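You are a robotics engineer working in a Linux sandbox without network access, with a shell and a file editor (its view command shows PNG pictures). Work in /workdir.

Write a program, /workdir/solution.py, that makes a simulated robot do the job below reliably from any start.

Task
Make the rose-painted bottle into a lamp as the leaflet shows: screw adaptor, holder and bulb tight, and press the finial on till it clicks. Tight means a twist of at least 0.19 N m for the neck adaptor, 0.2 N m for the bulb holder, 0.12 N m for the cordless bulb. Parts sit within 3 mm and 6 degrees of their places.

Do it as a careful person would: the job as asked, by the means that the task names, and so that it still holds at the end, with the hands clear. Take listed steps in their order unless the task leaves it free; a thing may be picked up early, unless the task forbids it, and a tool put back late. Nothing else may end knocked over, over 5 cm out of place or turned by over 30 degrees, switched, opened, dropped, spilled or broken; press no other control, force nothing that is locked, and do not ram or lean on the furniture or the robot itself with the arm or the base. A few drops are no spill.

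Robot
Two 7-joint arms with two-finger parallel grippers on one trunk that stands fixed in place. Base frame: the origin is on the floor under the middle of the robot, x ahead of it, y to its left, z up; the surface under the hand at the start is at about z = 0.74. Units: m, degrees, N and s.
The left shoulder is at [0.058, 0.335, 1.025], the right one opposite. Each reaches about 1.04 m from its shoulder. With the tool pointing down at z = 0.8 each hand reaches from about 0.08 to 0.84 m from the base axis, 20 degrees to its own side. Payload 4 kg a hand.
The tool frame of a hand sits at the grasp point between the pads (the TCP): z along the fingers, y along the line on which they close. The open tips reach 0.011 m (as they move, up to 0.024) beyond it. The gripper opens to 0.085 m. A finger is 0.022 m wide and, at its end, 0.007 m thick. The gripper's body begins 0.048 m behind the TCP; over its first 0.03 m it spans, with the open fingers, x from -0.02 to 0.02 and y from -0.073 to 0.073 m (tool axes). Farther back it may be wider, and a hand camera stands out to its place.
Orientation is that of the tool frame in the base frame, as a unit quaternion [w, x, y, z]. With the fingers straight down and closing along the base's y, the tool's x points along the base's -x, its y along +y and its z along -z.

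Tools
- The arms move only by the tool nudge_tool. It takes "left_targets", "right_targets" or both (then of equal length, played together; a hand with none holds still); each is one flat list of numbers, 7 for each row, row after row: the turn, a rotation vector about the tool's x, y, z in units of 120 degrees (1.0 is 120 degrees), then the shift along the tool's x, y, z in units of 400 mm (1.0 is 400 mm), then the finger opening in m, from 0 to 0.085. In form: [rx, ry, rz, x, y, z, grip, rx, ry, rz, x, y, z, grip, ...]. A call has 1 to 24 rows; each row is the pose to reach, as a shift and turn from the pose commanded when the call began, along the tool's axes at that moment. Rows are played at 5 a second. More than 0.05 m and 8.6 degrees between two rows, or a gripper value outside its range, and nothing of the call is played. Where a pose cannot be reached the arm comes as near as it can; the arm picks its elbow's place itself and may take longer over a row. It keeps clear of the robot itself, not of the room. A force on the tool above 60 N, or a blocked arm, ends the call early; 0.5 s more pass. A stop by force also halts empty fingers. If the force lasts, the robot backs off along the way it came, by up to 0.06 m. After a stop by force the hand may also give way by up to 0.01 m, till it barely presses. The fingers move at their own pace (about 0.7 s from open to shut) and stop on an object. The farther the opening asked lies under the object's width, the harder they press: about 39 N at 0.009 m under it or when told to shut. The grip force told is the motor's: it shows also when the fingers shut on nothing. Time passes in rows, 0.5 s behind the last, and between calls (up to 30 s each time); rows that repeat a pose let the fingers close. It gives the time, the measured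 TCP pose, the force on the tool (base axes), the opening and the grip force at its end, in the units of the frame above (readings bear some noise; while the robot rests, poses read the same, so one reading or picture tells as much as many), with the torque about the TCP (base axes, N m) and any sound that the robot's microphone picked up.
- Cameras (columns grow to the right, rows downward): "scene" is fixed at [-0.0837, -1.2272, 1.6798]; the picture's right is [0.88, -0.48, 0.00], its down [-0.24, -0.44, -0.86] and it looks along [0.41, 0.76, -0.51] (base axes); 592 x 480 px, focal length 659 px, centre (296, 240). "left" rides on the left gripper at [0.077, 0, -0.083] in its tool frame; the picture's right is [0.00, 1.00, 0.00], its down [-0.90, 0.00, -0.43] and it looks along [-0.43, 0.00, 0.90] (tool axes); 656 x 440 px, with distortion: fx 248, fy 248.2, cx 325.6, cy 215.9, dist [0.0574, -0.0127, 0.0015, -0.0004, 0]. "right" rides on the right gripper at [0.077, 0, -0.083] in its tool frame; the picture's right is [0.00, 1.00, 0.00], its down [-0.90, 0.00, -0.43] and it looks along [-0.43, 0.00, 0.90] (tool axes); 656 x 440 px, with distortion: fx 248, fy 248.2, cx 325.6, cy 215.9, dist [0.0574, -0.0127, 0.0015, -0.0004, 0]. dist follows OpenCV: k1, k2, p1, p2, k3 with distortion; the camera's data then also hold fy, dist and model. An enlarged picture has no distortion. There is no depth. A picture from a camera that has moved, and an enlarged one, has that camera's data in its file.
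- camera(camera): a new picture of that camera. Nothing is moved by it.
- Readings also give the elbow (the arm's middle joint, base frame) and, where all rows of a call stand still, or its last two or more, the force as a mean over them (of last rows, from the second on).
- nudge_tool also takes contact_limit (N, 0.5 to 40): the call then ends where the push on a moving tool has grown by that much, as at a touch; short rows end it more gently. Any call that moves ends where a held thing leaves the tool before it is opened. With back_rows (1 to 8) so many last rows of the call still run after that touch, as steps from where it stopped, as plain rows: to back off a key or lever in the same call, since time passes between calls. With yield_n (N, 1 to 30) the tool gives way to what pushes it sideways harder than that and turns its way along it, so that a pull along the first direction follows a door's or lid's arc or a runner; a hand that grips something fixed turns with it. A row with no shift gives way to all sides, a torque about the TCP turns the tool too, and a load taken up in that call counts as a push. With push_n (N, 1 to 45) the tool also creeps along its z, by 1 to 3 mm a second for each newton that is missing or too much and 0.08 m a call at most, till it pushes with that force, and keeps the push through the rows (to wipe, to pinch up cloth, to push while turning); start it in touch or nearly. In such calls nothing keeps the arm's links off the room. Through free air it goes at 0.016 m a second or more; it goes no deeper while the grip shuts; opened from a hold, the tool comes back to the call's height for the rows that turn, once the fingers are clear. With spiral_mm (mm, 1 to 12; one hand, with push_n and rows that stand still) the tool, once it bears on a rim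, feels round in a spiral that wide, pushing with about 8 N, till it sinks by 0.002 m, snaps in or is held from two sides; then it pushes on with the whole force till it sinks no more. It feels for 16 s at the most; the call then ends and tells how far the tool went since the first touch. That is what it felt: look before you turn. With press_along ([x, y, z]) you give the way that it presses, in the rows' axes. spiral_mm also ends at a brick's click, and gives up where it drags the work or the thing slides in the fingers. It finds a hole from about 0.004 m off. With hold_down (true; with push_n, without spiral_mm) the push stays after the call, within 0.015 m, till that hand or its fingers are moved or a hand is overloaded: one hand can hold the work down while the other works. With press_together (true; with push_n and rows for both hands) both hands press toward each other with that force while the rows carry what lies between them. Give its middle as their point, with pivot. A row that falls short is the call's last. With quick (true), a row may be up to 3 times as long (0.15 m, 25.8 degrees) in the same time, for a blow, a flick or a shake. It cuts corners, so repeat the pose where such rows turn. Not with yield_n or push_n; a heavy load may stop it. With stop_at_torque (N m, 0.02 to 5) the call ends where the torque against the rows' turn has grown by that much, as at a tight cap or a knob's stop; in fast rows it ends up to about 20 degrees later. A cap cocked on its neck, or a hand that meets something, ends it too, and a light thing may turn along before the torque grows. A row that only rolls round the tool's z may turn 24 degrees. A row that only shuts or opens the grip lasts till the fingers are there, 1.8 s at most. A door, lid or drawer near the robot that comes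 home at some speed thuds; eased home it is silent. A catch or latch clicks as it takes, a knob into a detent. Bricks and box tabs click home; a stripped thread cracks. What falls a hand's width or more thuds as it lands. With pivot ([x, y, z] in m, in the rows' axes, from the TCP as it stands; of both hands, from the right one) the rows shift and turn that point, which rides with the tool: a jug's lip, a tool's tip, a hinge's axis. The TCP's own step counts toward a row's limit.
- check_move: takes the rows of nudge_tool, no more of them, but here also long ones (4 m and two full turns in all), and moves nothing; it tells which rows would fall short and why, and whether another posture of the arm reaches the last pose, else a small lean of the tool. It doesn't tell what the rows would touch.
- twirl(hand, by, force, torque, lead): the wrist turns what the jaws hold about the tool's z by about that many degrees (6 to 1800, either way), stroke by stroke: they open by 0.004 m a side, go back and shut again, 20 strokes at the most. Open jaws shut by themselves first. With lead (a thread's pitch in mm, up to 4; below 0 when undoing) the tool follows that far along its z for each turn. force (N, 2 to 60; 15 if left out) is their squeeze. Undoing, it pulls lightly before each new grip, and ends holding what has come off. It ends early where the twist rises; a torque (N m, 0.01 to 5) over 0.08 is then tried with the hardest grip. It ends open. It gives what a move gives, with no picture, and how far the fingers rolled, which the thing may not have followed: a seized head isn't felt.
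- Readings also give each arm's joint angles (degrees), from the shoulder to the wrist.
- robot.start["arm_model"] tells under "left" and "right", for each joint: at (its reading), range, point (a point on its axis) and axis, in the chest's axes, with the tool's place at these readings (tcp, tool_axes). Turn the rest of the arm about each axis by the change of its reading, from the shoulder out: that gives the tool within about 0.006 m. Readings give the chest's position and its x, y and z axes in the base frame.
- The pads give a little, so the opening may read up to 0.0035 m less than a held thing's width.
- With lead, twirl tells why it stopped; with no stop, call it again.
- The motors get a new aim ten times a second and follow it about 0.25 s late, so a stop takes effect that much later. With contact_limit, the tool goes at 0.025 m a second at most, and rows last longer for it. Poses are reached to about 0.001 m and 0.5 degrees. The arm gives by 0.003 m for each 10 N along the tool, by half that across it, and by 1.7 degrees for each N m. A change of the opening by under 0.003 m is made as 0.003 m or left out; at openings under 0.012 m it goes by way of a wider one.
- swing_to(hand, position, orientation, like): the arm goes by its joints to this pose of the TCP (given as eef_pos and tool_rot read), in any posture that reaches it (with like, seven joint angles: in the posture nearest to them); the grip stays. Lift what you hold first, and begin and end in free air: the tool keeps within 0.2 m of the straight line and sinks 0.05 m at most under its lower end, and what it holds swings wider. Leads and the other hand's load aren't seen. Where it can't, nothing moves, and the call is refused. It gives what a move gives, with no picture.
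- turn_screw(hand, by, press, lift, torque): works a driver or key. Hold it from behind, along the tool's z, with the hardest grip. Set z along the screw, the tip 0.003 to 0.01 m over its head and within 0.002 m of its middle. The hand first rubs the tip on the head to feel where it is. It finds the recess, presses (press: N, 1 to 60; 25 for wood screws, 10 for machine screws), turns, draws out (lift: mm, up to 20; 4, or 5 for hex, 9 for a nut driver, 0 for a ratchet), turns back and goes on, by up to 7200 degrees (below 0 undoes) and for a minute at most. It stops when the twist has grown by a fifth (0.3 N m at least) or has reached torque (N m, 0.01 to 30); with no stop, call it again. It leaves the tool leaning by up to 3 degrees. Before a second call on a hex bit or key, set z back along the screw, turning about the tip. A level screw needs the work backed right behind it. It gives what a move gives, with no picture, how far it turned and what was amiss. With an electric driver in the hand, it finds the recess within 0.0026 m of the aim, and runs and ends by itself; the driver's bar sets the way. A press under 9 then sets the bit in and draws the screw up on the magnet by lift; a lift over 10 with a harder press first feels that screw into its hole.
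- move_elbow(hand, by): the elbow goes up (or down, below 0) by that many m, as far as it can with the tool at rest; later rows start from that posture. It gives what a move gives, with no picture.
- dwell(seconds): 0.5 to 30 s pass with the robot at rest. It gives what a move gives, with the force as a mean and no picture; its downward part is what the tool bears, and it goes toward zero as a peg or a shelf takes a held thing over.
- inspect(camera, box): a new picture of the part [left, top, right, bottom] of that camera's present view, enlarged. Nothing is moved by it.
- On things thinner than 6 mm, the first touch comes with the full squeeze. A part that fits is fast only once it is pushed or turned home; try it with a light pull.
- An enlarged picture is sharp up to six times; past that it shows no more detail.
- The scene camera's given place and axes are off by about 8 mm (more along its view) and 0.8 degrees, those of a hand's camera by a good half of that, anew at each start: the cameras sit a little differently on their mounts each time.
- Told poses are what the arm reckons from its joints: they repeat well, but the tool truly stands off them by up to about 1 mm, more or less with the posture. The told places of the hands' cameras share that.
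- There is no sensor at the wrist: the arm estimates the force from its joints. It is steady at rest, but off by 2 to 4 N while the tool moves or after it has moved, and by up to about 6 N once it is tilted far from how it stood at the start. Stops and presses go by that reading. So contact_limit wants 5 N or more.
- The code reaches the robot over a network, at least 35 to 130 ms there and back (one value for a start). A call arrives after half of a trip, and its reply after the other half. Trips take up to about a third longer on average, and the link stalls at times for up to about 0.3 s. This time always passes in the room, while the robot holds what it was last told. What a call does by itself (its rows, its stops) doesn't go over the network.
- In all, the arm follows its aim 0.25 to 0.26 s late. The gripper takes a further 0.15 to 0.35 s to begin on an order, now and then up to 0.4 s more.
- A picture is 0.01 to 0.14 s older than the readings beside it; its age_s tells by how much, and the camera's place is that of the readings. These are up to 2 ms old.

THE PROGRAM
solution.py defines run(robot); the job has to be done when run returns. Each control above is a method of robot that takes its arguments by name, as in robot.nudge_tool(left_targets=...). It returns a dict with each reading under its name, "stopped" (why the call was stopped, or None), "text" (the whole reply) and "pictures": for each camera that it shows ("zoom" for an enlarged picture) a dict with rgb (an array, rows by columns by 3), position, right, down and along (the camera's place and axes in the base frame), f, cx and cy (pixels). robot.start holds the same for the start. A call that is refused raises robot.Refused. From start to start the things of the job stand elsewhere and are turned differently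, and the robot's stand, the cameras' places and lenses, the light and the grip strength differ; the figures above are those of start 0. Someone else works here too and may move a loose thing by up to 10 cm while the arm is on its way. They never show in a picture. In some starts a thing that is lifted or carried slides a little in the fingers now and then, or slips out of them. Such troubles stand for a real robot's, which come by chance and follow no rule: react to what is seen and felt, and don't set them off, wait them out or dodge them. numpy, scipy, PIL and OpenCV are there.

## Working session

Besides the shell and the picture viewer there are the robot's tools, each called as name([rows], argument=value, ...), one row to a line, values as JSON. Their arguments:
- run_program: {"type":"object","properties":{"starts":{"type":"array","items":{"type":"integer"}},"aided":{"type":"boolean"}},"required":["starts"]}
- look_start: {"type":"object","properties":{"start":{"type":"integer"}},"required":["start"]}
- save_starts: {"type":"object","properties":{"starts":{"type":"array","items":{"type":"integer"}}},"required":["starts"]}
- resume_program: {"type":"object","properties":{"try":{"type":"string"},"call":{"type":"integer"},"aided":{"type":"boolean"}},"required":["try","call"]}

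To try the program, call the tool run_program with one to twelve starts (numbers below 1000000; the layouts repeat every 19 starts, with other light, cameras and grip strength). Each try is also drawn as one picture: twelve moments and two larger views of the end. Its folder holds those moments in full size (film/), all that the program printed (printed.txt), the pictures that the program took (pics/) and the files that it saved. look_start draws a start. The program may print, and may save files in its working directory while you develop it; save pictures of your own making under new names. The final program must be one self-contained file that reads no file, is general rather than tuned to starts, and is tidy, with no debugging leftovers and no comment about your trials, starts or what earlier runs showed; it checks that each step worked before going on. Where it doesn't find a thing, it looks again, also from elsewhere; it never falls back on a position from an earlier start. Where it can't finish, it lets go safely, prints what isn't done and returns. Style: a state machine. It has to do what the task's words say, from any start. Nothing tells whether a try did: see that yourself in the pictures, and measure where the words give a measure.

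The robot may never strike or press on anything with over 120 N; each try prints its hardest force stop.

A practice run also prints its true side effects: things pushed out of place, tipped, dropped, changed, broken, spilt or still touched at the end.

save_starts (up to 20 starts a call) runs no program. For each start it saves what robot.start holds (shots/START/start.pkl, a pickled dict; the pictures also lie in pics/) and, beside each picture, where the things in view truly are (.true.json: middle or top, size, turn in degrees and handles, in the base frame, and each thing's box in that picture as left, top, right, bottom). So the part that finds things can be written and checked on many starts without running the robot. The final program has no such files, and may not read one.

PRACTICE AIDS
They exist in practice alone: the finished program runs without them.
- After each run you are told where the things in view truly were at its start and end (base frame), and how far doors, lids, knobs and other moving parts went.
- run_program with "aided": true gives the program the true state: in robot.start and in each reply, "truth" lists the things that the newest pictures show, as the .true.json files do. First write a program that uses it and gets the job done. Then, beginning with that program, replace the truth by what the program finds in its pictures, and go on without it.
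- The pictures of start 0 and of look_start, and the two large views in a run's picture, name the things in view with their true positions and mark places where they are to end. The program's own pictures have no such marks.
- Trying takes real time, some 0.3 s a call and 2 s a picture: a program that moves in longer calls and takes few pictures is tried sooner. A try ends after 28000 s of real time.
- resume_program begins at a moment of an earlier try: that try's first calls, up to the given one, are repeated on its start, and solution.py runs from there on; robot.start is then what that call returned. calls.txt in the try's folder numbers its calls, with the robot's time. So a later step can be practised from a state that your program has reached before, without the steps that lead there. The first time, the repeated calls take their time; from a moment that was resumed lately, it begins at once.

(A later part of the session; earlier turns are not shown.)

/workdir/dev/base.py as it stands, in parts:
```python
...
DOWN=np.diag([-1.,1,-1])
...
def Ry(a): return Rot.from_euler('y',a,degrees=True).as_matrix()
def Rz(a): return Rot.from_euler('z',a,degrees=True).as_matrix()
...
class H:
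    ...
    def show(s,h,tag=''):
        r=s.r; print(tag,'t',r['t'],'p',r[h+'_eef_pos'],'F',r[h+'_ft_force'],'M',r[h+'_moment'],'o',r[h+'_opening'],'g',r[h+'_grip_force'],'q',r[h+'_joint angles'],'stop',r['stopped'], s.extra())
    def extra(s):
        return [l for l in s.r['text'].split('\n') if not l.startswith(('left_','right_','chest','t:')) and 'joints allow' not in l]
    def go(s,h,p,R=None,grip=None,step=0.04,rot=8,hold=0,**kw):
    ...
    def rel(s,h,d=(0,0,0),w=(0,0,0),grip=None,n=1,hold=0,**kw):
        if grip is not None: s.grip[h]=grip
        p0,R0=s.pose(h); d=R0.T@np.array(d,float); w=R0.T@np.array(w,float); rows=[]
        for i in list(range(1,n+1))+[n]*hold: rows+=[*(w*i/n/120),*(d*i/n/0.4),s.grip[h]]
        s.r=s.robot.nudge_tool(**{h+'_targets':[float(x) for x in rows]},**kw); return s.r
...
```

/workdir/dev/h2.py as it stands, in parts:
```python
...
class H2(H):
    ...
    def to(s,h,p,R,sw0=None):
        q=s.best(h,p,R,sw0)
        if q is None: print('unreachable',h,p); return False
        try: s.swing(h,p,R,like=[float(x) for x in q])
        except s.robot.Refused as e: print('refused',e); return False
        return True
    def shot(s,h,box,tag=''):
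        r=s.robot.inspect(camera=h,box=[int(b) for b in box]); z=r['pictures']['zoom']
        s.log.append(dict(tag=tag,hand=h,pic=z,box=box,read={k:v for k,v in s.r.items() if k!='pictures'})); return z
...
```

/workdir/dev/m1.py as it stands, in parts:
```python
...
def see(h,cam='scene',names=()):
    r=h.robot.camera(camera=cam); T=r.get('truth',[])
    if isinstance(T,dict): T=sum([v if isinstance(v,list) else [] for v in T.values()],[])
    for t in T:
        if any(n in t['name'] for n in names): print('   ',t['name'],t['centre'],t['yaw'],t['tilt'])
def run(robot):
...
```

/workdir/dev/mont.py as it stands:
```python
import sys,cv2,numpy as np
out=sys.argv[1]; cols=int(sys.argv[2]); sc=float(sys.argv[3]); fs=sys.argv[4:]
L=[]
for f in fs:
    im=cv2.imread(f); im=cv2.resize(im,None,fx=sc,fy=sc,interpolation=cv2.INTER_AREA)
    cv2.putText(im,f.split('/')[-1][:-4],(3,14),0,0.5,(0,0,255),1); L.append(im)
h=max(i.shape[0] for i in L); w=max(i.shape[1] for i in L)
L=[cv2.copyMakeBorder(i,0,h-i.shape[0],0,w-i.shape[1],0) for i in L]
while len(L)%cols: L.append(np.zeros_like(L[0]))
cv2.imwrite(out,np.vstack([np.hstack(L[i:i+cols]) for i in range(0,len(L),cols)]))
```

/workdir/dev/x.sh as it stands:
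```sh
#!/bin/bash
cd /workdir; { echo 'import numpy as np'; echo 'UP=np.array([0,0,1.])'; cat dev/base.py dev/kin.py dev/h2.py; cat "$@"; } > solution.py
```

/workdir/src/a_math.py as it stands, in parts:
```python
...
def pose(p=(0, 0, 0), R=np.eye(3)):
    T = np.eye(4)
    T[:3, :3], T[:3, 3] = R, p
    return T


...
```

```bash
cd /workdir && P=runs/011_start0/pics; ls $P; python dev/mont.py view/a.png 3 0.8 $(ls $P/*zoom.png) $(ls $P/*scene.png | tail -1); cat runs/011_start0/calls.txt | tail -8
```

```text
000_left.json
000_left.png
000_right.json
000_right.png
000_scene.json
000_scene.png
010_scene.json
010_scene.png
011_zoom.json
011_zoom.png
013_scene.json
013_scene.png
016_scene.json
016_scene.png
018_scene.json
018_scene.png
023_scene.json
023_scene.png
025_zoom.json
025_zoom.png
030_zoom.json
030_zoom.png
033_zoom.json
033_zoom.png
034_scene.json
034_scene.png
21 41.3 s inspect
22 43.0 s nudge_tool
23 44.9 s nudge_tool
24 47.2 s nudge_tool
25 47.2 s inspect
26 52.5 s nudge_tool
27 52.6 s inspect
28 52.6 s camera
```

View /workdir/view/a.png

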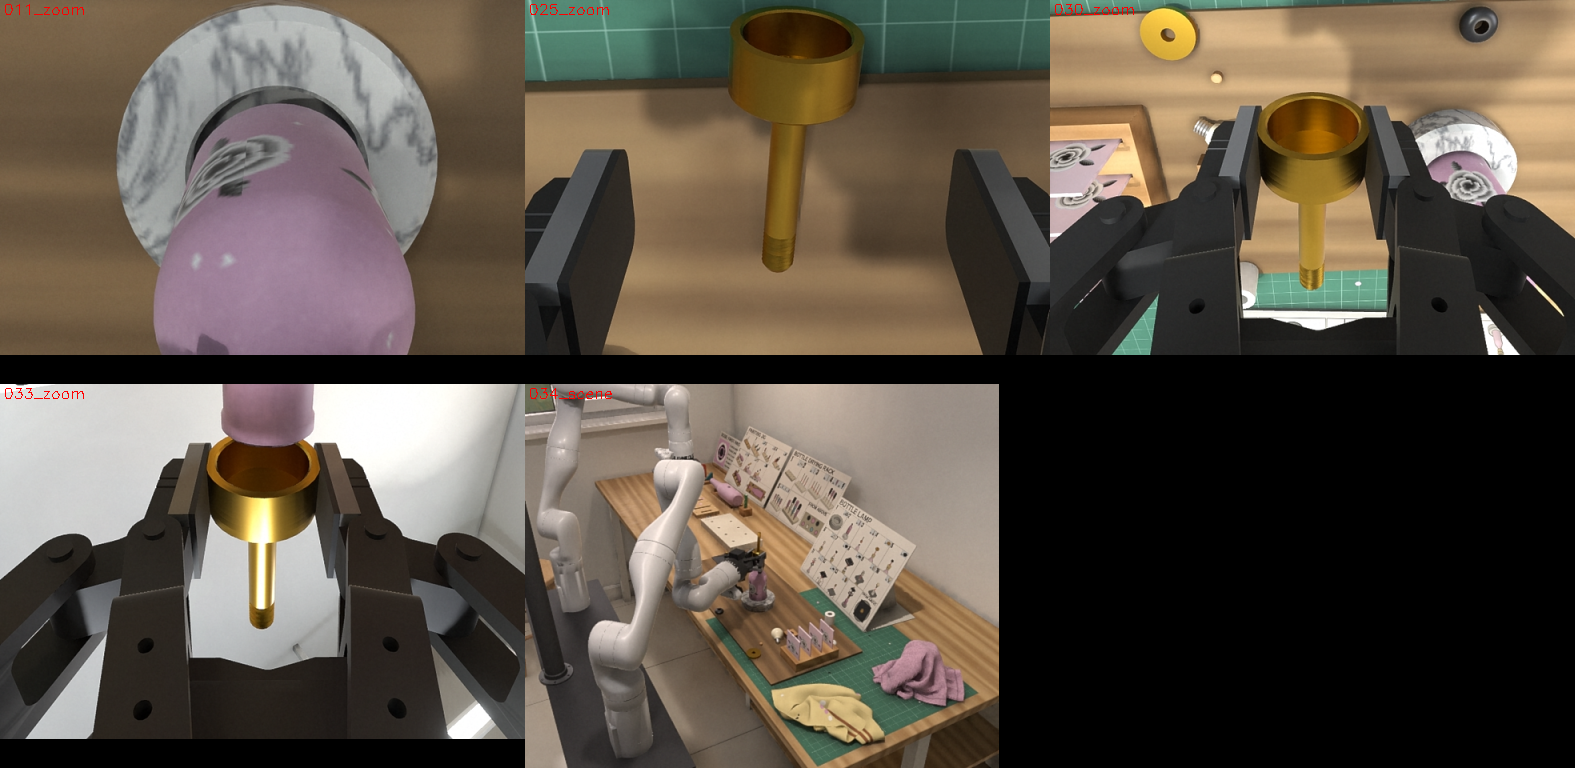

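```bash
cd /workdir && python - <<'EOF'
s=open('dev/m1.py').read()
open('dev/mh.py','w').write(s.split('def run')[0].replace("if any(n in t['name'] for n in names): print('   ',t['name'],t['centre'],t['yaw'],t['tilt'])","if any(n in t['name'] for n in names): print('   ',t['name'],t['centre'],t['yaw'],t['tilt']); out[t['name'].split()[-1]]=t\n    return out").replace("T=r.get('truth',[])\n","T=r.get('truth',[]); out={}\n")+'''
def begin(robot):
    h=H2(robot); h.r=robot.dwell(seconds=0.5)
    for k in ('left','right'): h.grip[k]=0.0 if h.r[k+'_grip_force']>10 else h.r[k+'_opening'].__min__(0.085) if 0 else (0.0 if h.r[k+'_grip_force']>10 else min(0.085,h.r[k+'_opening']))
    return h
def tw(h,hand,**kw):
    h.r=h.robot.twirl(hand=hand,**kw); h.show(hand,'twirl '+str(kw))
''')
EOF
cat > dev/m2.py <<'EOF'
def run(robot):
    h=begin(robot); L,R='left','right'
    h.rel(R,w=Rz(30)@[0,-6,0],n=2)
    T=see(h,'scene',['bottle','adaptor'])
    d=np.array(T['bottle']['centre'])-T['adaptor']['centre']; d[2]=0
    h.rel(R,d); T=see(h,'scene',['bottle','adaptor']); h.show(R,'centred')
    h.rel(R,(0,0,-0.03),n=8,contact_limit=6); h.show(R,'down'); see(h,'scene',['bottle','adaptor'])
    h.shot(R,[216,200,436,430])
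    h.rel(R,grip=0.06,hold=2); see(h,'scene',['bottle','adaptor']);h.shot(R,[216,200,436,430])
    h.rel(R,Rz(30)@[-0.06,0,0],n=2); h.rel(R,(-0.03,-0.03,0.15),n=4)
    T=see(h,'scene',['bottle','adaptor'])
    b=np.array(T['bottle']['centre'])
    Rh=Rz(-45)@Ry(-60)@Rz(180)@DOWN
    p=np.array([b[0],b[1],0.822]); z=Rh[:,2]
    h.grip[L]=0.085
    h.to(L,p-0.13*z+[0,0,0.05],Rh); h.show(L,'pre'); h.go(L,p-0.1*z,Rh); h.go(L,p-0.008*z,Rh)
    h.rel(L,grip=0.0,hold=3); h.show(L,'hold'); T=see(h,'scene',['bottle','adaptor','foot'])
    a=np.array(T['adaptor']['centre'])
    Rt=Rz(-45)@DOWN
    h.to(R,[a[0],a[1],1.05],Rt); h.grip[R]=0.03
    h.go(R,[a[0],a[1],a[2]+0.02],Rt); h.show(R,'at rod')
    h.shot(R,[216,150,436,380]); see(h,'scene',['bottle','adaptor']); robot.camera(camera='left')
    tw(h,R,by=180,force=20,torque=0.25,lead=2); see(h,'scene',['bottle','adaptor'])
    tw(h,R,by=720,force=20,torque=0.25,lead=2); see(h,'scene',['bottle','adaptor'])
    h.shot(R,[216,150,436,380])
EOF
dev/x.sh dev/mh.py dev/m2.py
```

```text
(no output)
```

resume_program(try="011_start0", call=26, aided=true)

```text
start 0: the program ran to its end; ended at 153 s after 29 calls; force stops 0; side effects: lamp bottle is still touched; picture: runs/012_start0/film.png
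truly, at the start (base frame, m): lamp foot middle [0.585, 0.045, 0.763], turned -90.0 degrees; lamp bottle middle [0.716, 0.084, 0.824], turned 62.0 degrees; brass dish middle [0.45, -0.186, 0.753], turned 21.0 degrees; wooden bead middle [0.451, 0.053, 0.755], turned 43.0 degrees; wooden bead middle [0.67, -0.251, 0.755], turned -93.0 degrees; wooden bead middle [0.428, 0.355, 0.751], turned -107.0 degrees; shade base middle [0.573, 0.235, 0.758], turned -90.0 degrees; shade panel middle [0.531, -0.265, 0.796], turned -90.0 degrees; shade panel middle [0.567, -0.265, 0.796], turned -90.0 degrees; shade panel middle [0.603, -0.265, 0.796], turned -90.0 degrees; shade panel middle [0.639, -0.265, 0.796], turned -90.0 degrees; shade roof middle [0.615, 0.35, 0.769], turned -90.0 degrees; neck adaptor middle [0.455, -0.079, 0.756], turned -92.0 degrees; bulb holder middle [0.727, -0.157, 0.766], turned 51.0 degrees; cordless bulb middle [0.543, -0.157, 0.762], turned -142.0 degrees; finial middle [0.425, 0.3, 0.754], turned 179.0 degrees
truly, at the end (base frame, m): lamp foot middle [0.585, 0.045, 0.763], turned -90.0 degrees; lamp bottle middle [0.585, 0.046, 0.836], turned 45.0 degrees; brass dish middle [0.45, -0.186, 0.753], turned 21.0 degrees; wooden bead middle [0.451, 0.053, 0.755], turned 43.0 degrees; wooden bead middle [0.427, 0.355, 0.751], turned -108.0 degrees; shade base middle [0.573, 0.235, 0.758], turned -90.0 degrees; shade panel middle [0.531, -0.265, 0.796], turned -90.0 degrees; shade panel middle [0.567, -0.265, 0.796], turned -90.0 degrees; shade panel middle [0.603, -0.265, 0.796], turned -90.0 degrees; shade panel middle [0.639, -0.265, 0.796], turned -90.0 degrees; shade roof middle [0.615, 0.35, 0.769], turned -90.0 degrees; neck adaptor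 middle [0.585, 0.046, 0.938], turned -85.0 degrees; bulb holder middle [0.727, -0.157, 0.766], turned 51.0 degrees; cordless bulb middle [0.543, -0.157, 0.762], turned -142.0 degrees; finial middle [0.422, 0.305, 0.75], turned 130.0 degrees; lamp board middle [0.585, 0.045, 0.759], turned -90.0 degrees
    lamp bottle [0.585, 0.046, 0.836] 45.0 0
    neck adaptor [0.587, 0.045, 0.964] -106.0 0
    lamp bottle [0.585, 0.046, 0.836] 45.0 0
    neck adaptor [0.585, 0.046, 0.963] -106.0 1
centred t 55.3 p [0.5725, 0.039, 0.9307] F [2.3, 2.8, 2.0] M [-0.45, 0.82, -0.02] o 0.0349 g 37.8 q [45.9, 61.5, 6.0, 126.8, 166.5, 99.6, -7.1] stop None []
down t 57.4 p [0.5727, 0.0385, 0.9111] F [0.8, 3.7, 4.1] M [-0.63, 1.01, -0.24] o 0.0349 g 38.3 q [45.8, 64.9, 5.9, 125.4, 166.1, 101.9, -7.7] stop stopped in row 7 (right hand): the force on the tool changed by as much as was asked; the commanded pose now lies on the row's line, as far along as the tool got ["stopped in row 7 (right hand): the force on the tool changed by as much as was asked; the commanded pose now lies on the row's line, as far along as the tool got"]
    lamp bottle [0.585, 0.046, 0.836] 45.0 0
    neck adaptor [0.585, 0.046, 0.944] -106.0 0
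    lamp bottle [0.584, 0.046, 0.836] 45.0 0
    neck adaptor [0.584, 0.046, 0.944] -106.0 0
    lamp bottle [0.584, 0.046, 0.836] 45.0 0
    neck adaptor [0.584, 0.046, 0.944] -106.0 0
pre t 70.7 p [0.5044, 0.1259, 0.9371] F [-2.7, -1.5, 1.6] M [-0.07, -0.14, 0.35] o 0.0504 g 0.1 q [-33.7, 38.4, -50.7, 139.7, 20.3, -34.1, 25.9] stop None []
hold t 75.4 p [0.5793, 0.0512, 0.8261] F [-3.4, -0.5, 3.6] M [-0.02, 0.0, 0.28] o 0.058 g 38.5 q [-11.1, 58.7, -37.0, 125.7, 13.1, -45.7, 35.3] stop None []
    lamp foot [0.585, 0.045, 0.763] -90.0 0
    lamp bottle [0.585, 0.046, 0.836] 45.0 0
    neck adaptor [0.585, 0.046, 0.944] -105.0 0
at rod t 84.8 p [0.5845, 0.0462, 0.9644] F [0.4, 2.1, 0.5] M [-0.21, 0.1, 0.14] o 0.0295 g 0.1 q [26.0, 55.1, -33.1, 39.3, 26.6, 90.3, 88.8] stop None []
    lamp bottle [0.585, 0.046, 0.836] 45.0 0
    neck adaptor [0.585, 0.046, 0.944] -105.0 0
twirl {'by': 180, 'force': 20, 'torque': 0.25, 'lead': 2} t 94.2 p [0.5851, 0.0451, 0.9624] F [-0.8, 3.6, 0.5] M [-0.49, -0.03, 0.02] o 0.0155 g 0.0 q [37.3, 51.9, 6.2, 40.4, -5.0, 88.0, -78.5] stop None ['fingers rolled: 180.0', 'strokes: 2']
    lamp bottle [0.585, 0.046, 0.836] 45.0 0
    neck adaptor [0.585, 0.046, 0.942] 75.0 0
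twirl {'by': 720, 'force': 20, 'torque': 0.25, 'lead': 2} t 153.3 p [0.584, 0.0459, 0.9574] F [0.0, 3.0, -1.0] M [-0.47, 0.02, 0.08] o 0.0155 g 0.1 q [37.7, 51.8, 7.8, 41.4, -6.9, 87.1, -77.7] stop None ['fingers rolled: 720.0', 'strokes: 5']
    lamp bottle [0.585, 0.046, 0.836] 45.0 0
    neck adaptor [0.585, 0.046, 0.938] -85.0 0
```

```bash
cd /workdir && tail -5 runs/012_start0/calls.txt; cat > dev/m3.py <<'EOF'
def run(robot):
    h=begin(robot); L,R='left','right'
    N=['bottle','adaptor']
    tw(h,R,by=90,force=60,torque=0.25,lead=3); see(h,'scene',N); print(h.r['text'][-400:])
    h.rel(R,w=(0,0,-0),hold=1); h.show(R,'free')
    h.rel(R,w=(0,0,60),n=3); h.show(R,'back')
    h.rel(R,grip=0.0,hold=3); h.show(R,'grip rod')
    for k in range(6):
        h.rel(R,w=(0,0,-5),n=2,hold=2); print(k,h.r['right_moment'],h.r['left_moment'],h.r['right_joint angles'][6])
    see(h,'scene',N)
    h.rel(R,grip=0.05,hold=2); h.show(R,'open')
    p,_=h.pose(R)
    h.rel(R,w=(0,0,60),n=3)
    h.rel(R,(0,0,-0.026),n=6,contact_limit=6); h.show(R,'deep')
    h.rel(R,(0,0,0.001),grip=0.0,hold=3); h.show(R,'grip cap'); h.shot(R,[216,150,436,380])
    for k in range(6):
        h.rel(R,w=(0,0,-3),n=2,hold=2); print(k,h.r['right_moment'],h.r['left_moment'],h.r['right_joint angles'][6],h.extra())
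        see(h,'scene',N)
EOF
dev/x.sh dev/mh.py dev/m3.py
```

```text
51 94.2 s twirl
52 94.3 s camera
53 153.3 s twirl
54 153.3 s camera
55 153.4 s inspect
```

resume_program(try="012_start0", call=53, aided=true)

```text
start 0: the program ran to its end; ended at 190 s after 30 calls; force stops 0; side effects: lamp bottle is still touched; lamp adaptor is still touched; picture: runs/013_start0/film.png
truly, at the start (base frame, m): lamp foot middle [0.585, 0.045, 0.763], turned -90.0 degrees; lamp bottle middle [0.716, 0.084, 0.824], turned 62.0 degrees; brass dish middle [0.45, -0.186, 0.753], turned 21.0 degrees; wooden bead middle [0.451, 0.053, 0.755], turned 43.0 degrees; wooden bead middle [0.67, -0.251, 0.755], turned -93.0 degrees; wooden bead middle [0.428, 0.355, 0.751], turned -107.0 degrees; shade base middle [0.573, 0.235, 0.758], turned -90.0 degrees; shade panel middle [0.531, -0.265, 0.796], turned -90.0 degrees; shade panel middle [0.567, -0.265, 0.796], turned -90.0 degrees; shade panel middle [0.603, -0.265, 0.796], turned -90.0 degrees; shade panel middle [0.639, -0.265, 0.796], turned -90.0 degrees; shade roof middle [0.615, 0.35, 0.769], turned -90.0 degrees; neck adaptor middle [0.455, -0.079, 0.756], turned -92.0 degrees; bulb holder middle [0.727, -0.157, 0.766], turned 51.0 degrees; cordless bulb middle [0.543, -0.157, 0.762], turned -142.0 degrees; finial middle [0.425, 0.3, 0.754], turned 179.0 degrees
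truly, at the end (base frame, m): lamp foot middle [0.585, 0.045, 0.763], turned -90.0 degrees; lamp bottle middle [0.585, 0.046, 0.836], turned 44.0 degrees; brass dish middle [0.45, -0.186, 0.753], turned 21.0 degrees; wooden bead middle [0.451, 0.053, 0.755], turned 43.0 degrees; wooden bead middle [0.67, -0.251, 0.755], turned -93.0 degrees; wooden bead middle [0.427, 0.355, 0.751], turned -108.0 degrees; shade base middle [0.573, 0.235, 0.758], turned -90.0 degrees; shade panel middle [0.531, -0.265, 0.796], turned -90.0 degrees; shade panel middle [0.567, -0.265, 0.796], turned -90.0 degrees; shade panel middle [0.603, -0.265, 0.796], turned -90.0 degrees; shade panel middle [0.639, -0.265, 0.796], turned -90.0 degrees; shade roof middle [0.615, 0.35, 0.769], turned -90.0 degrees; neck adaptor middle [0.585, 0.046, 0.938], turned -102.0 degrees; bulb holder middle [0.727, -0.157, 0.766], turned 51.0 degrees; cordless bulb middle [0.543, -0.157, 0.762], turned -142.0 degrees; finial middle [0.422, 0.305, 0.75], turned 129.0 degrees
43, 0.32, 0.11]
right_opening: 0.0155
right_grip_force: 0.0
right_joint angles: [42.7, 52.8, 24.2, 41.2, -19.8, 88.8, -162.3]
right_elbow: [0.311, -0.1061, 1.277]
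chest position: [-0.0001, -0.0001, 1.025]
chest axes: [[1.0, 0.0, 0.0], [0.0, 1.0, 0.0], [0.0, 0.0, 1.0]]
fingers rolled: 90.0
strokes: 2
free t 164.0 p [0.5857, 0.046, 0.9584] F [1.5, 2.6, -0.7] M [-0.43, 0.3, 0.11] o 0.0155 g 0.1 q [42.7, 52.8, 24.2, 41.2, -19.8, 88.8, -162.3] stop None []
back t 165.3 p [0.5861, 0.0455, 0.9581] F [0.5, 1.4, 1.0] M [-0.24, 0.04, 0.08] o 0.0155 g 0.1 q [30.0, 54.1, -18.1, 38.7, 14.5, 89.3, -116.4] stop None []
grip rod t 167.5 p [0.5854, 0.046, 0.9582] F [-0.3, 1.5, -0.7] M [-0.25, -0.05, 0.01] o 0.0101 g 38.9 q [30.1, 53.8, -18.0, 39.2, 14.4, 88.8, -116.5] stop None []
0 [0.03, 0.12, 0.01] [-0.13, -0.09, 0.14] -121.2
1 [-0.31, 0.19, 0.12] [-0.21, -0.09, 0.09] -125.9
2 [-0.22, 0.15, 0.11] [-0.14, -0.08, 0.15] -130.6
3 [-0.33, 0.11, 0.21] [-0.2, -0.03, 0.12] -135.0
4 [-0.54, -0.04, 0.15] [-0.08, -0.03, 0.11] -139.6
5 [-0.38, 0.32, 0.17] [-0.12, -0.02, 0.16] -144.4
    lamp bottle [0.585, 0.046, 0.836] 45.0 0
    neck adaptor [0.585, 0.046, 0.938] -85.0 0
open t 177.4 p [0.5854, 0.0455, 0.9585] F [-0.2, 2.1, -0.5] M [-0.4, 0.02, 0.05] o 0.0497 g 0.1 q [31.6, 53.0, -12.0, 39.8, 9.3, 88.1, -144.3] stop None []
deep t 180.6 p [0.5852, 0.0455, 0.9322] F [1.7, 3.1, 1.0] M [-0.43, 0.28, 0.15] o 0.0497 g 0.1 q [23.8, 58.1, -40.0, 41.7, 33.0, 88.6, -94.4] stop None []
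grip cap t 182.0 p [0.5857, 0.0458, 0.9333] F [2.3, 2.3, 0.6] M [-0.27, 0.31, 0.1] o 0.0349 g 39.0 q [23.8, 58.1, -40.0, 41.6, 33.0, 88.7, -94.3] stop None []
0 [-0.41, 0.27, 0.24] [-0.03, -0.04, -0.02] -96.7 []
    lamp bottle [0.585, 0.046, 0.836] 44.0 0
    neck adaptor [0.585, 0.046, 0.938] -87.0 0
1 [-0.35, 0.37, 0.34] [0.1, -0.08, -0.1] -99.6 []
    lamp bottle [0.585, 0.046, 0.836] 44.0 0
    neck adaptor [0.585, 0.046, 0.938] -90.0 0
2 [-0.27, 0.46, 0.35] [0.12, -0.08, -0.12] -102.3 []
    lamp bottle [0.585, 0.046, 0.836] 44.0 0
    neck adaptor [0.585, 0.046, 0.938] -93.0 0
3 [-0.2, 0.43, 0.35] [-0.11, 0.01, -0.1] -104.9 []
    lamp bottle [0.585, 0.046, 0.836] 44.0 0
    neck adaptor [0.585, 0.046, 0.938] -96.0 0
4 [-0.25, 0.36, 0.5] [-0.08, -0.1, -0.17] -108.4 []
    lamp bottle [0.585, 0.046, 0.836] 44.0 0
    neck adaptor [0.585, 0.046, 0.938] -99.0 0
5 [-0.3, 0.15, 0.49] [-0.02, 0.02, -0.15] -110.9 []
    lamp bottle [0.585, 0.046, 0.836] 44.0 0
    neck adaptor [0.585, 0.046, 0.938] -102.0 0
```

```bash
cd /workdir; tail -3 runs/013_start0/calls.txt; sed -n 44,52p runs/012_start0/calls.txt; cat > dev/m4.py <<'EOF'
def run(robot):
    h=begin(robot); L,R='left','right'
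    N=['bottle','adaptor']
    h.rel(R,grip=0.05,hold=2)
    h.rel(R,(0,0,-0.024),n=6,contact_limit=6); h.show(R,'deep')
    for k in range(3):
        tw(h,R,by=900,force=20,torque=0.26,lead=3); see(h,'scene',N); print('   left',h.r['left_moment'])
        if 'stop' in ' '.join(h.extra()) or h.r['stopped']: break
    tw(h,R,by=90,force=20,torque=0.26,lead=3); see(h,'scene',N)
    h.rel(R,grip=0.05,hold=2)
    q=h.q(R)[6]
    h.rel(R,w=(0,0,60-q),n=8)
    h.rel(R,grip=0.0,hold=3); h.show(R,'grip cap'); print(h.r['left_moment'])
    for k in range(16):
        h.rel(R,w=(0,0,-8),n=2,hold=2); print(k,h.r['right_moment'][2],h.r['left_moment'][2],h.r['right_joint angles'][6],h.extra(),end=' ')
        see(h,'scene',['adaptor'])
EOF
dev/x.sh dev/mh.py dev/m4.py
```

```text
81 189.1 s camera
82 190.4 s nudge_tool
83 190.5 s camera
44 75.4 s nudge_tool
45 75.4 s camera
46 83.6 s swing_to
47 84.8 s nudge_tool
48 84.8 s inspect
49 84.9 s camera
50 84.9 s camera
51 94.2 s twirl
52 94.3 s camera
```

resume_program(try="012_start0", call=47, aided=true)

```text
start 0: the program ran to its end; ended at 158 s after 42 calls; force stops 0; side effects: lamp bottle is still touched; lamp adaptor is still touched; picture: runs/014_start0/film.png
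truly, at the start (base frame, m): lamp foot middle [0.585, 0.045, 0.763], turned -90.0 degrees; lamp bottle middle [0.716, 0.084, 0.824], turned 62.0 degrees; brass dish middle [0.45, -0.186, 0.753], turned 21.0 degrees; wooden bead middle [0.451, 0.053, 0.755], turned 43.0 degrees; wooden bead middle [0.67, -0.251, 0.755], turned -93.0 degrees; wooden bead middle [0.428, 0.355, 0.751], turned -107.0 degrees; shade base middle [0.573, 0.235, 0.758], turned -90.0 degrees; shade panel middle [0.531, -0.265, 0.796], turned -90.0 degrees; shade panel middle [0.567, -0.265, 0.796], turned -90.0 degrees; shade panel middle [0.603, -0.265, 0.796], turned -90.0 degrees; shade panel middle [0.639, -0.265, 0.796], turned -90.0 degrees; shade roof middle [0.615, 0.35, 0.769], turned -90.0 degrees; neck adaptor middle [0.455, -0.079, 0.756], turned -92.0 degrees; bulb holder middle [0.727, -0.157, 0.766], turned 51.0 degrees; cordless bulb middle [0.543, -0.157, 0.762], turned -142.0 degrees; finial middle [0.425, 0.3, 0.754], turned 179.0 degrees
truly, at the end (base frame, m): lamp foot middle [0.585, 0.046, 0.763], turned -90.0 degrees; lamp bottle middle [0.587, 0.043, 0.837], turned 45.0 degrees; brass dish middle [0.45, -0.186, 0.753], turned 21.0 degrees; wooden bead middle [0.451, 0.053, 0.755], turned 43.0 degrees; wooden bead middle [0.67, -0.251, 0.755], turned -93.0 degrees; wooden bead middle [0.427, 0.355, 0.751], turned -108.0 degrees; shade base middle [0.573, 0.235, 0.758], turned -90.0 degrees; shade panel middle [0.531, -0.265, 0.796], turned -90.0 degrees; shade panel middle [0.567, -0.265, 0.796], turned -90.0 degrees; shade panel middle [0.603, -0.265, 0.796], turned -90.0 degrees; shade panel middle [0.639, -0.265, 0.796], turned -90.0 degrees; shade roof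 middle [0.615, 0.35, 0.769], turned -90.0 degrees; neck adaptor middle [0.589, 0.04, 0.941], turned 138.0 degrees; bulb holder middle [0.727, -0.157, 0.766], turned 51.0 degrees; cordless bulb middle [0.543, -0.157, 0.762], turned -142.0 degrees; finial middle [0.422, 0.305, 0.75], turned 129.0 degrees
deep t 89.2 p [0.5847, 0.0458, 0.9394] F [-0.6, 1.4, 1.8] M [-0.17, 0.11, 0.07] o 0.0497 g 0.1 q [25.9, 55.5, -31.4, 42.8, 25.7, 86.6, 88.5] stop None []
twirl {'by': 900, 'force': 20, 'torque': 0.26, 'lead': 3} t 121.3 p [0.5918, 0.0468, 0.943] F [0.3, 0.9, 0.6] M [-0.16, 0.03, 0.08] o 0.0101 g 38.8 q [33.5, 53.2, -5.7, 41.5, 4.8, 85.0, -27.8] stop the grip shut on nothing ['fingers rolled: 260.0', 'strokes: 2', 'stopped: the grip shut on nothing']
    lamp bottle [0.585, 0.046, 0.836] 45.0 0
    neck adaptor [0.585, 0.046, 0.941] -5.0 0
   left [-0.02, -0.19, 0.36]
twirl {'by': 90, 'force': 20, 'torque': 0.26, 'lead': 3} t 128.5 p [0.5889, 0.0411, 0.9436] F [0.1, 1.7, 0.8] M [-0.19, 0.23, 0.13] o 0.0155 g 0.6 q [38.9, 51.9, 11.5, 44.1, -9.0, 84.3, -111.5] stop None ['fingers rolled: 90.0', 'strokes: 2']
    lamp bottle [0.585, 0.046, 0.836] 45.0 0
    neck adaptor [0.585, 0.046, 0.941] -95.0 0
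grip cap t 135.8 p [0.5866, 0.0413, 0.9432] F [-2.1, 2.2, 1.2] M [-0.47, 0.3, 0.12] o 0.0101 g 38.7 q [20.5, 59.9, -53.0, 41.9, 43.7, 91.7, 38.7] stop None []
[0.01, -0.1, 0.57]
0 0.1 0.51 31.1 []     neck adaptor [0.586, 0.046, 0.941] -102.0 0
1 0.18 0.51 23.4 []     neck adaptor [0.587, 0.047, 0.941] -110.0 1
2 0.21 0.48 16.0 []     neck adaptor [0.587, 0.046, 0.941] -118.0 1
3 0.18 0.47 8.3 []     neck adaptor [0.587, 0.046, 0.941] -126.0 1
4 0.11 0.47 0.9 []     neck adaptor [0.588, 0.046, 0.941] -134.0 1
5 0.14 0.49 -6.3 []     neck adaptor [0.588, 0.046, 0.941] -142.0 1
6 0.07 0.46 -14.7 []     neck adaptor [0.588, 0.045, 0.941] -150.0 1
7 0.16 0.48 -22.3 []     neck adaptor [0.589, 0.045, 0.941] -158.0 1
8 0.12 0.38 -29.8 []     neck adaptor [0.59, 0.045, 0.941] -166.0 2
9 0.08 0.42 -37.5 []     neck adaptor [0.59, 0.044, 0.941] -174.0 2
10 0.16 0.42 -44.8 []     neck adaptor [0.59, 0.044, 0.941] 178.0 2
11 0.1 0.36 -52.5 []     neck adaptor [0.59, 0.043, 0.941] 170.0 2
12 0.16 0.31 -60.6 []     neck adaptor [0.59, 0.042, 0.941] 162.0 2
13 0.16 0.23 -68.2 []     neck adaptor [0.59, 0.042, 0.941] 154.0 2
14 0.26 0.19 -75.1 []     neck adaptor [0.59, 0.041, 0.941] 146.0 2
15 0.14 0.17 -82.8 []     neck adaptor [0.589, 0.04, 0.941] 138.0 2
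```

```bash
cd /workdir && cat > dev/m5.py <<'EOF'
def run(robot):
    h=begin(robot); L,R='left','right'
    N=['bottle','adaptor']
    h.rel(R,grip=0.05,hold=2); h.show(R,'open'); print(h.r['left_moment'])
    h.rel(R,w=(0,0,150),n=20)
    h.rel(R,(0,0,-0.015),n=8,contact_limit=6); h.show(R,'deepest')
    h.rel(R,(0,0,0.002),n=1); h.show(R,'up')
    h.rel(R,grip=0.0,hold=3); h.show(R,'grip cap'); print(h.r['left_moment'])
    for k in range(16):
        h.rel(R,w=(0,0,-6),n=2,hold=2); print(k,h.r['right_moment'][2],h.r['left_moment'][2],h.r['right_joint angles'][6],h.r['right_opening'],h.extra(),end=' ')
        T=see(h,'scene',[]); r=robot.camera(camera='right') if 0 else None
        T=see(h,'scene',N)
EOF
sed -i 's/        T=see(h,.scene.,\[\]).*//' dev/m5.py; dev/x.sh dev/mh.py dev/m5.py
```

```text
(no output)
```

resume_program(try="013_start0", call=82, aided=true)

```text
start 0: the program ran to its end; ended at 224 s after 38 calls; force stops 0; side effects: lamp bottle is still touched; picture: runs/015_start0/film.png
truly, at the start (base frame, m): lamp foot middle [0.585, 0.045, 0.763], turned -90.0 degrees; lamp bottle middle [0.716, 0.084, 0.824], turned 62.0 degrees; brass dish middle [0.45, -0.186, 0.753], turned 21.0 degrees; wooden bead middle [0.451, 0.053, 0.755], turned 43.0 degrees; wooden bead middle [0.67, -0.251, 0.755], turned -93.0 degrees; wooden bead middle [0.428, 0.355, 0.751], turned -107.0 degrees; shade base middle [0.573, 0.235, 0.758], turned -90.0 degrees; shade panel middle [0.531, -0.265, 0.796], turned -90.0 degrees; shade panel middle [0.567, -0.265, 0.796], turned -90.0 degrees; shade panel middle [0.603, -0.265, 0.796], turned -90.0 degrees; shade panel middle [0.639, -0.265, 0.796], turned -90.0 degrees; shade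 roof middle [0.615, 0.35, 0.769], turned -90.0 degrees; neck adaptor middle [0.455, -0.079, 0.756], turned -92.0 degrees; bulb holder middle [0.727, -0.157, 0.766], turned 51.0 degrees; cordless bulb middle [0.543, -0.157, 0.762], turned -142.0 degrees; finial middle [0.425, 0.3, 0.754], turned 179.0 degrees
truly, at the end (base frame, m): lamp foot middle [0.578, 0.036, 0.763], turned -90.0 degrees; lamp bottle middle [0.574, 0.03, 0.838], turned 44.0 degrees; brass dish middle [0.45, -0.186, 0.753], turned 21.0 degrees; wooden bead middle [0.451, 0.053, 0.755], turned 43.0 degrees; wooden bead middle [0.67, -0.251, 0.755], turned -93.0 degrees; wooden bead middle [0.427, 0.355, 0.751], turned -108.0 degrees; shade base middle [0.573, 0.235, 0.758], turned -90.0 degrees; shade panel middle [0.531, -0.265, 0.796], turned -90.0 degrees; shade panel middle [0.567, -0.265, 0.796], turned -90.0 degrees; shade panel middle [0.603, -0.265, 0.796], turned -90.0 degrees; shade panel middle [0.639, -0.265, 0.796], turned -90.0 degrees; shade roof middle [0.615, 0.35, 0.769], turned -90.0 degrees; neck adaptor middle [0.568, 0.021, 0.939], turned -102.0 degrees; bulb holder middle [0.727, -0.157, 0.766], turned 51.0 degrees; cordless bulb middle [0.543, -0.157, 0.762], turned -142.0 degrees; finial middle [0.422, 0.305, 0.75], turned 129.0 degrees
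 much as was asked (hand on the other arm); the commanded pose now lies on the row's line, as far along as the tool got ["stopped in row 4 (right hand): the force on the tool changed by as much as was asked (hand on the other arm); the commanded pose now lies on the row's line, as far along as the tool got"]
up t 199.4 p [0.5861, 0.0599, 0.943] F [3.7, 3.4, -0.7] M [-0.36, 0.31, 0.0] o 0.0504 g 0.0 q [21.4, 62.3, -59.7, 39.9, 50.2, 93.2, 30.1] stop None []
grip cap t 201.4 p [0.5861, 0.0601, 0.943] F [1.3, 4.0, 0.4] M [-0.54, 0.15, 0.07] o 0.0 g 31.1 q [21.5, 62.3, -59.7, 39.8, 50.1, 93.2, 30.2] stop None []
[0.17, -0.04, 0.17]
0 0.04 0.18 24.4 0.0 []     lamp bottle [0.574, 0.03, 0.838] 44.0 6
    neck adaptor [0.568, 0.021, 0.939] -102.0 6
1 0.06 0.18 18.7 0.0 []     lamp bottle [0.574, 0.03, 0.838] 44.0 6
    neck adaptor [0.568, 0.021, 0.939] -102.0 6
2 0.01 0.18 12.8 0.0 []     lamp bottle [0.574, 0.03, 0.838] 44.0 6
    neck adaptor [0.568, 0.021, 0.939] -102.0 6
3 0.1 0.2 7.2 0.0 []     lamp bottle [0.574, 0.03, 0.838] 44.0 6
    neck adaptor [0.568, 0.021, 0.939] -102.0 6
4 0.06 0.18 1.7 0.0 []     lamp bottle [0.574, 0.03, 0.838] 44.0 6
    neck adaptor [0.568, 0.021, 0.939] -102.0 6
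5 0.03 0.19 -4.5 0.0 []     lamp bottle [0.574, 0.03, 0.838] 44.0 6
    neck adaptor [0.568, 0.021, 0.939] -102.0 6
6 0.04 0.18 -10.9 0.0 []     lamp bottle [0.574, 0.03, 0.838] 44.0 6
    neck adaptor [0.568, 0.021, 0.939] -102.0 6
7 0.18 0.2 -16.2 0.0 []     lamp bottle [0.574, 0.03, 0.838] 44.0 6
    neck adaptor [0.568, 0.021, 0.939] -102.0 6
8 0.1 0.18 -21.6 0.0 []     lamp bottle [0.574, 0.03, 0.838] 44.0 6
    neck adaptor [0.568, 0.021, 0.939] -102.0 6
9 0.07 0.18 -27.3 0.0 []     lamp bottle [0.574, 0.03, 0.838] 44.0 6
    neck adaptor [0.568, 0.021, 0.939] -102.0 6
10 0.1 0.18 -32.9 0.0 []     lamp bottle [0.574, 0.03, 0.838] 44.0 6
    neck adaptor [0.568, 0.021, 0.939] -102.0 6
11 0.11 0.18 -38.5 0.0 []     lamp bottle [0.574, 0.03, 0.838] 44.0 6
    neck adaptor [0.568, 0.021, 0.939] -102.0 6
12 0.21 0.17 -44.5 0.0 []     lamp bottle [0.574, 0.03, 0.838] 44.0 6
    neck adaptor [0.568, 0.021, 0.939] -102.0 6
13 0.14 0.18 -49.9 0.0 []     lamp bottle [0.574, 0.03, 0.838] 44.0 6
    neck adaptor [0.568, 0.021, 0.939] -102.0 6
14 0.08 0.18 -56.6 0.0 []     lamp bottle [0.574, 0.03, 0.838] 44.0 6
    neck adaptor [0.568, 0.021, 0.939] -102.0 6
15 0.1 0.19 -61.8 0.0 []     lamp bottle [0.574, 0.03, 0.838] 44.0 6
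    neck adaptor [0.568, 0.021, 0.939] -102.0 6
```

```bash
cd /workdir && head -c 1200 runs/015_start0/printed.txt
```

```text
open t 192.8 p [0.5855, 0.0455, 0.933] F [0.0, 3.4, 0.0] M [-0.53, 0.08, 0.06] o 0.0504 g 0.0 q [23.9, 57.6, -38.2, 41.9, 30.9, 88.0, -111.9] stop None []
[-0.03, -0.03, 0.15]
deepest t 198.7 p [0.5861, 0.06, 0.9425] F [4.4, 3.6, 1.4] M [-0.35, 0.52, -0.03] o 0.0504 g 0.0 q [21.4, 62.3, -59.7, 39.8, 50.2, 93.2, 30.0] stop stopped in row 4 (right hand): the force on the tool changed by as much as was asked (hand on the other arm); the commanded pose now lies on the row's line, as far along as the tool got ["stopped in row 4 (right hand): the force on the tool changed by as much as was asked (hand on the other arm); the commanded pose now lies on the row's line, as far along as the tool got"]
up t 199.4 p [0.5861, 0.0599, 0.943] F [3.7, 3.4, -0.7] M [-0.36, 0.31, 0.0] o 0.0504 g 0.0 q [21.4, 62.3, -59.7, 39.9, 50.2, 93.2, 30.1] stop None []
grip cap t 201.4 p [0.5861, 0.0601, 0.943] F [1.3, 4.0, 0.4] M [-0.54, 0.15, 0.07] o 0.0 g 31.1 q [21.5, 62.3, -59.7, 39.8, 50.1, 93.2, 30.2] stop None []
[0.17, -0.04, 0.17]
0 0.04 0.18 24.4 0.0 []     lamp bottle [0.574, 0.03, 0.838] 44.0 6
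    neck adaptor [0.568, 0.021, 0.939] -102.0 6
1 0.06 0.18 18.7 0.0 []     lamp bottle [0.574, 0.03, 0.83
```

View /workdir/runs/015_start0/film.png

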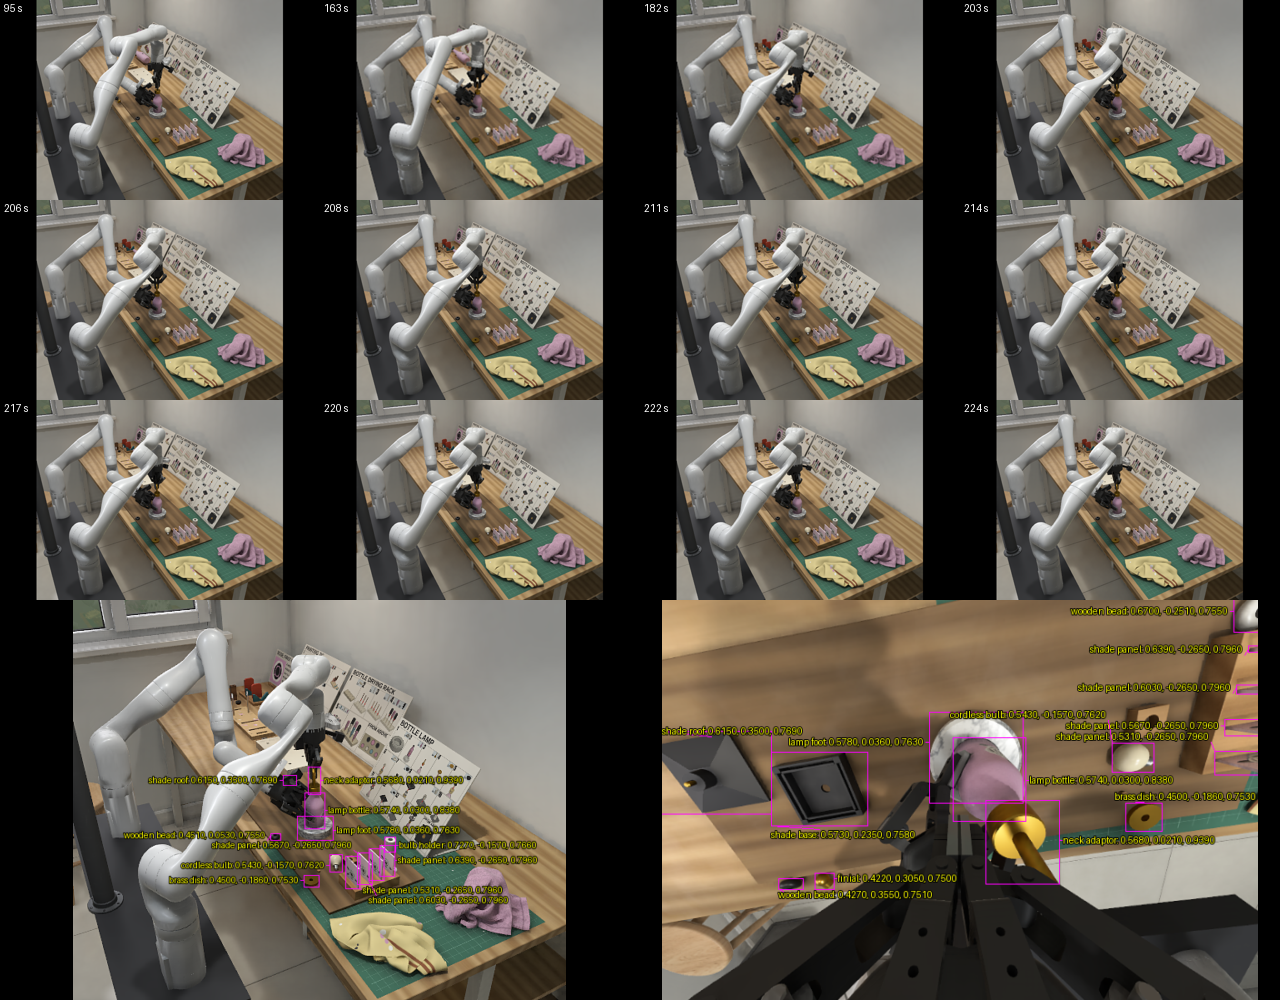

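```bash
cd /workdir && cat > dev/m5.py <<'EOF'
def run(robot):
    h=begin(robot); L,R='left','right'
    h.rel(R,grip=0.05,hold=2); h.show(R,'open'); print(h.r['left_moment'])
    for d in (90,120,150,180):
        rows=[]
        for i in range(1,19): rows+=[0,0,-d*i/18/120,0,0,0,0.05]
        print(d,robot.check_move(right_targets=rows)['text'][:300])
    h.rel(R,w=(0,0,70),n=6)
    h.rel(R,(0,0,-0.02),n=8,contact_limit=6); h.show(R,'deepest')
    h.rel(R,(0,0,0.002),n=1); h.show(R,'up'); h.shot(R,[216,150,436,400])
    h.rel(R,grip=0.0,hold=3); h.show(R,'grip cap'); print(h.r['left_moment'])
    for k in range(16):
        h.rel(R,w=(0,0,-7),n=2,hold=2); print(k,h.r['right_moment'][2],h.r['left_moment'][2],h.r['right_joint angles'][6],h.r['right_opening'],h.extra(),end=' ')
        if k%2: see(h,'scene',['adaptor'])
    see(h,'scene',['bottle','foot'])
EOF
dev/x.sh dev/mh.py dev/m5.py
```

```text
(no output)
```

resume_program(try="013_start0", call=82, aided=true)

```text
start 0: the program ran to its end; ended at 223 s after 36 calls; force stops 0; side effects: lamp bottle is still touched; lamp adaptor is still touched; picture: runs/016_start0/film.png
truly, at the start (base frame, m): lamp foot middle [0.585, 0.045, 0.763], turned -90.0 degrees; lamp bottle middle [0.716, 0.084, 0.824], turned 62.0 degrees; brass dish middle [0.45, -0.186, 0.753], turned 21.0 degrees; wooden bead middle [0.451, 0.053, 0.755], turned 43.0 degrees; wooden bead middle [0.67, -0.251, 0.755], turned -93.0 degrees; wooden bead middle [0.428, 0.355, 0.751], turned -107.0 degrees; shade base middle [0.573, 0.235, 0.758], turned -90.0 degrees; shade panel middle [0.531, -0.265, 0.796], turned -90.0 degrees; shade panel middle [0.567, -0.265, 0.796], turned -90.0 degrees; shade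 panel middle [0.603, -0.265, 0.796], turned -90.0 degrees; shade panel middle [0.639, -0.265, 0.796], turned -90.0 degrees; shade roof middle [0.615, 0.35, 0.769], turned -90.0 degrees; neck adaptor middle [0.455, -0.079, 0.756], turned -92.0 degrees; bulb holder middle [0.727, -0.157, 0.766], turned 51.0 degrees; cordless bulb middle [0.543, -0.157, 0.762], turned -142.0 degrees; finial middle [0.425, 0.3, 0.754], turned 179.0 degrees
truly, at the end (base frame, m): lamp foot middle [0.585, 0.045, 0.763], turned -90.0 degrees; lamp bottle middle [0.585, 0.045, 0.836], turned 44.0 degrees; brass dish middle [0.45, -0.186, 0.753], turned 21.0 degrees; wooden bead middle [0.451, 0.053, 0.755], turned 43.0 degrees; shade base middle [0.573, 0.235, 0.758], turned -90.0 degrees; shade panel middle [0.531, -0.265, 0.796], turned -90.0 degrees; shade panel middle [0.567, -0.265, 0.796], turned -90.0 degrees; shade panel middle [0.603, -0.265, 0.796], turned -90.0 degrees; shade panel middle [0.639, -0.265, 0.796], turned -90.0 degrees; shade roof middle [0.615, 0.35, 0.769], turned -90.0 degrees; neck adaptor middle [0.585, 0.045, 0.938], turned -107.0 degrees; bulb holder middle [0.727, -0.157, 0.766], turned 51.0 degrees; cordless bulb middle [0.543, -0.157, 0.762], turned -142.0 degrees; lamp board middle [0.585, 0.045, 0.759], turned -90.0 degrees; lamp leaflet middle [0.908, -0.037, 0.873], turned -94.0 degrees
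open t 192.8 p [0.5855, 0.0455, 0.933] F [0.0, 3.4, 0.0] M [-0.53, 0.08, 0.06] o 0.0504 g 0.0 q [23.9, 57.6, -38.2, 41.9, 30.9, 88.0, -111.9] stop None []
[-0.03, -0.03, 0.15]
90 every row is in reach
120 every row is in reach
150 every row is in reach
180 every row is in reach
deepest t 196.2 p [0.5854, 0.0463, 0.9293] F [0.2, 0.1, -1.0] M [0.0, 0.17, 0.18] o 0.0504 g 0.0 q [22.2, 59.6, -47.5, 42.6, 40.0, 89.4, -45.5] stop stopped in row 5 (right hand): the force on the tool changed by as much as was asked; the commanded pose now lies on the row's line, as far along as the tool got ["stopped in row 5 (right hand): the force on the tool changed by as much as was asked; the commanded pose now lies on the row's line, as far along as the tool got"]
up t 197.0 p [0.5855, 0.0463, 0.9313] F [0.6, 0.7, -2.6] M [-0.14, 0.26, 0.13] o 0.0504 g 0.1 q [22.3, 59.6, -47.5, 42.3, 40.0, 89.7, -45.4] stop None []
grip cap t 199.0 p [0.5856, 0.0462, 0.9316] F [0.5, 0.4, -2.3] M [-0.14, 0.23, 0.13] o 0.0349 g 39.2 q [22.3, 59.5, -47.5, 42.2, 40.0, 89.7, -45.4] stop None []
[-0.05, 0.05, 0.19]
0 0.67 -0.26 -51.0 0.0349 [] 1 0.61 -0.21 -57.5 0.0346 []     neck adaptor [0.585, 0.046, 0.938] -107.0 0
2 0.4 -0.22 -64.1 0.0349 [] 3 0.32 -0.01 -70.9 0.0349 []     neck adaptor [0.584, 0.046, 0.938] -106.0 0
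4 0.43 0.03 -77.5 0.0346 [] 5 0.44 -0.09 -83.6 0.0349 []     neck adaptor [0.584, 0.046, 0.938] -107.0 0
6 0.46 0.04 -90.8 0.0349 [] 7 0.51 -0.14 -97.2 0.0349 []     neck adaptor [0.585, 0.045, 0.938] -107.0 0
8 0.56 -0.11 -103.6 0.0349 [] 9 0.39 0.01 -110.2 0.0349 []     neck adaptor [0.585, 0.047, 0.938] -106.0 0
10 0.33 0.01 -117.0 0.0349 [] 11 0.19 0.2 -123.4 0.0349 []     neck adaptor [0.585, 0.046, 0.938] -106.0 0
12 0.6 -0.27 -129.9 0.0349 [] 13 0.36 0.04 -136.7 0.0349 []     neck adaptor [0.585, 0.047, 0.938] -106.0 0
14 0.48 -0.24 -143.4 0.0346 [] 15 0.58 -0.32 -149.5 0.0349 []     neck adaptor [0.585, 0.045, 0.938] -107.0 0
    lamp foot [0.585, 0.045, 0.763] -90.0 0
    lamp bottle [0.585, 0.045, 0.836] 44.0 0
```

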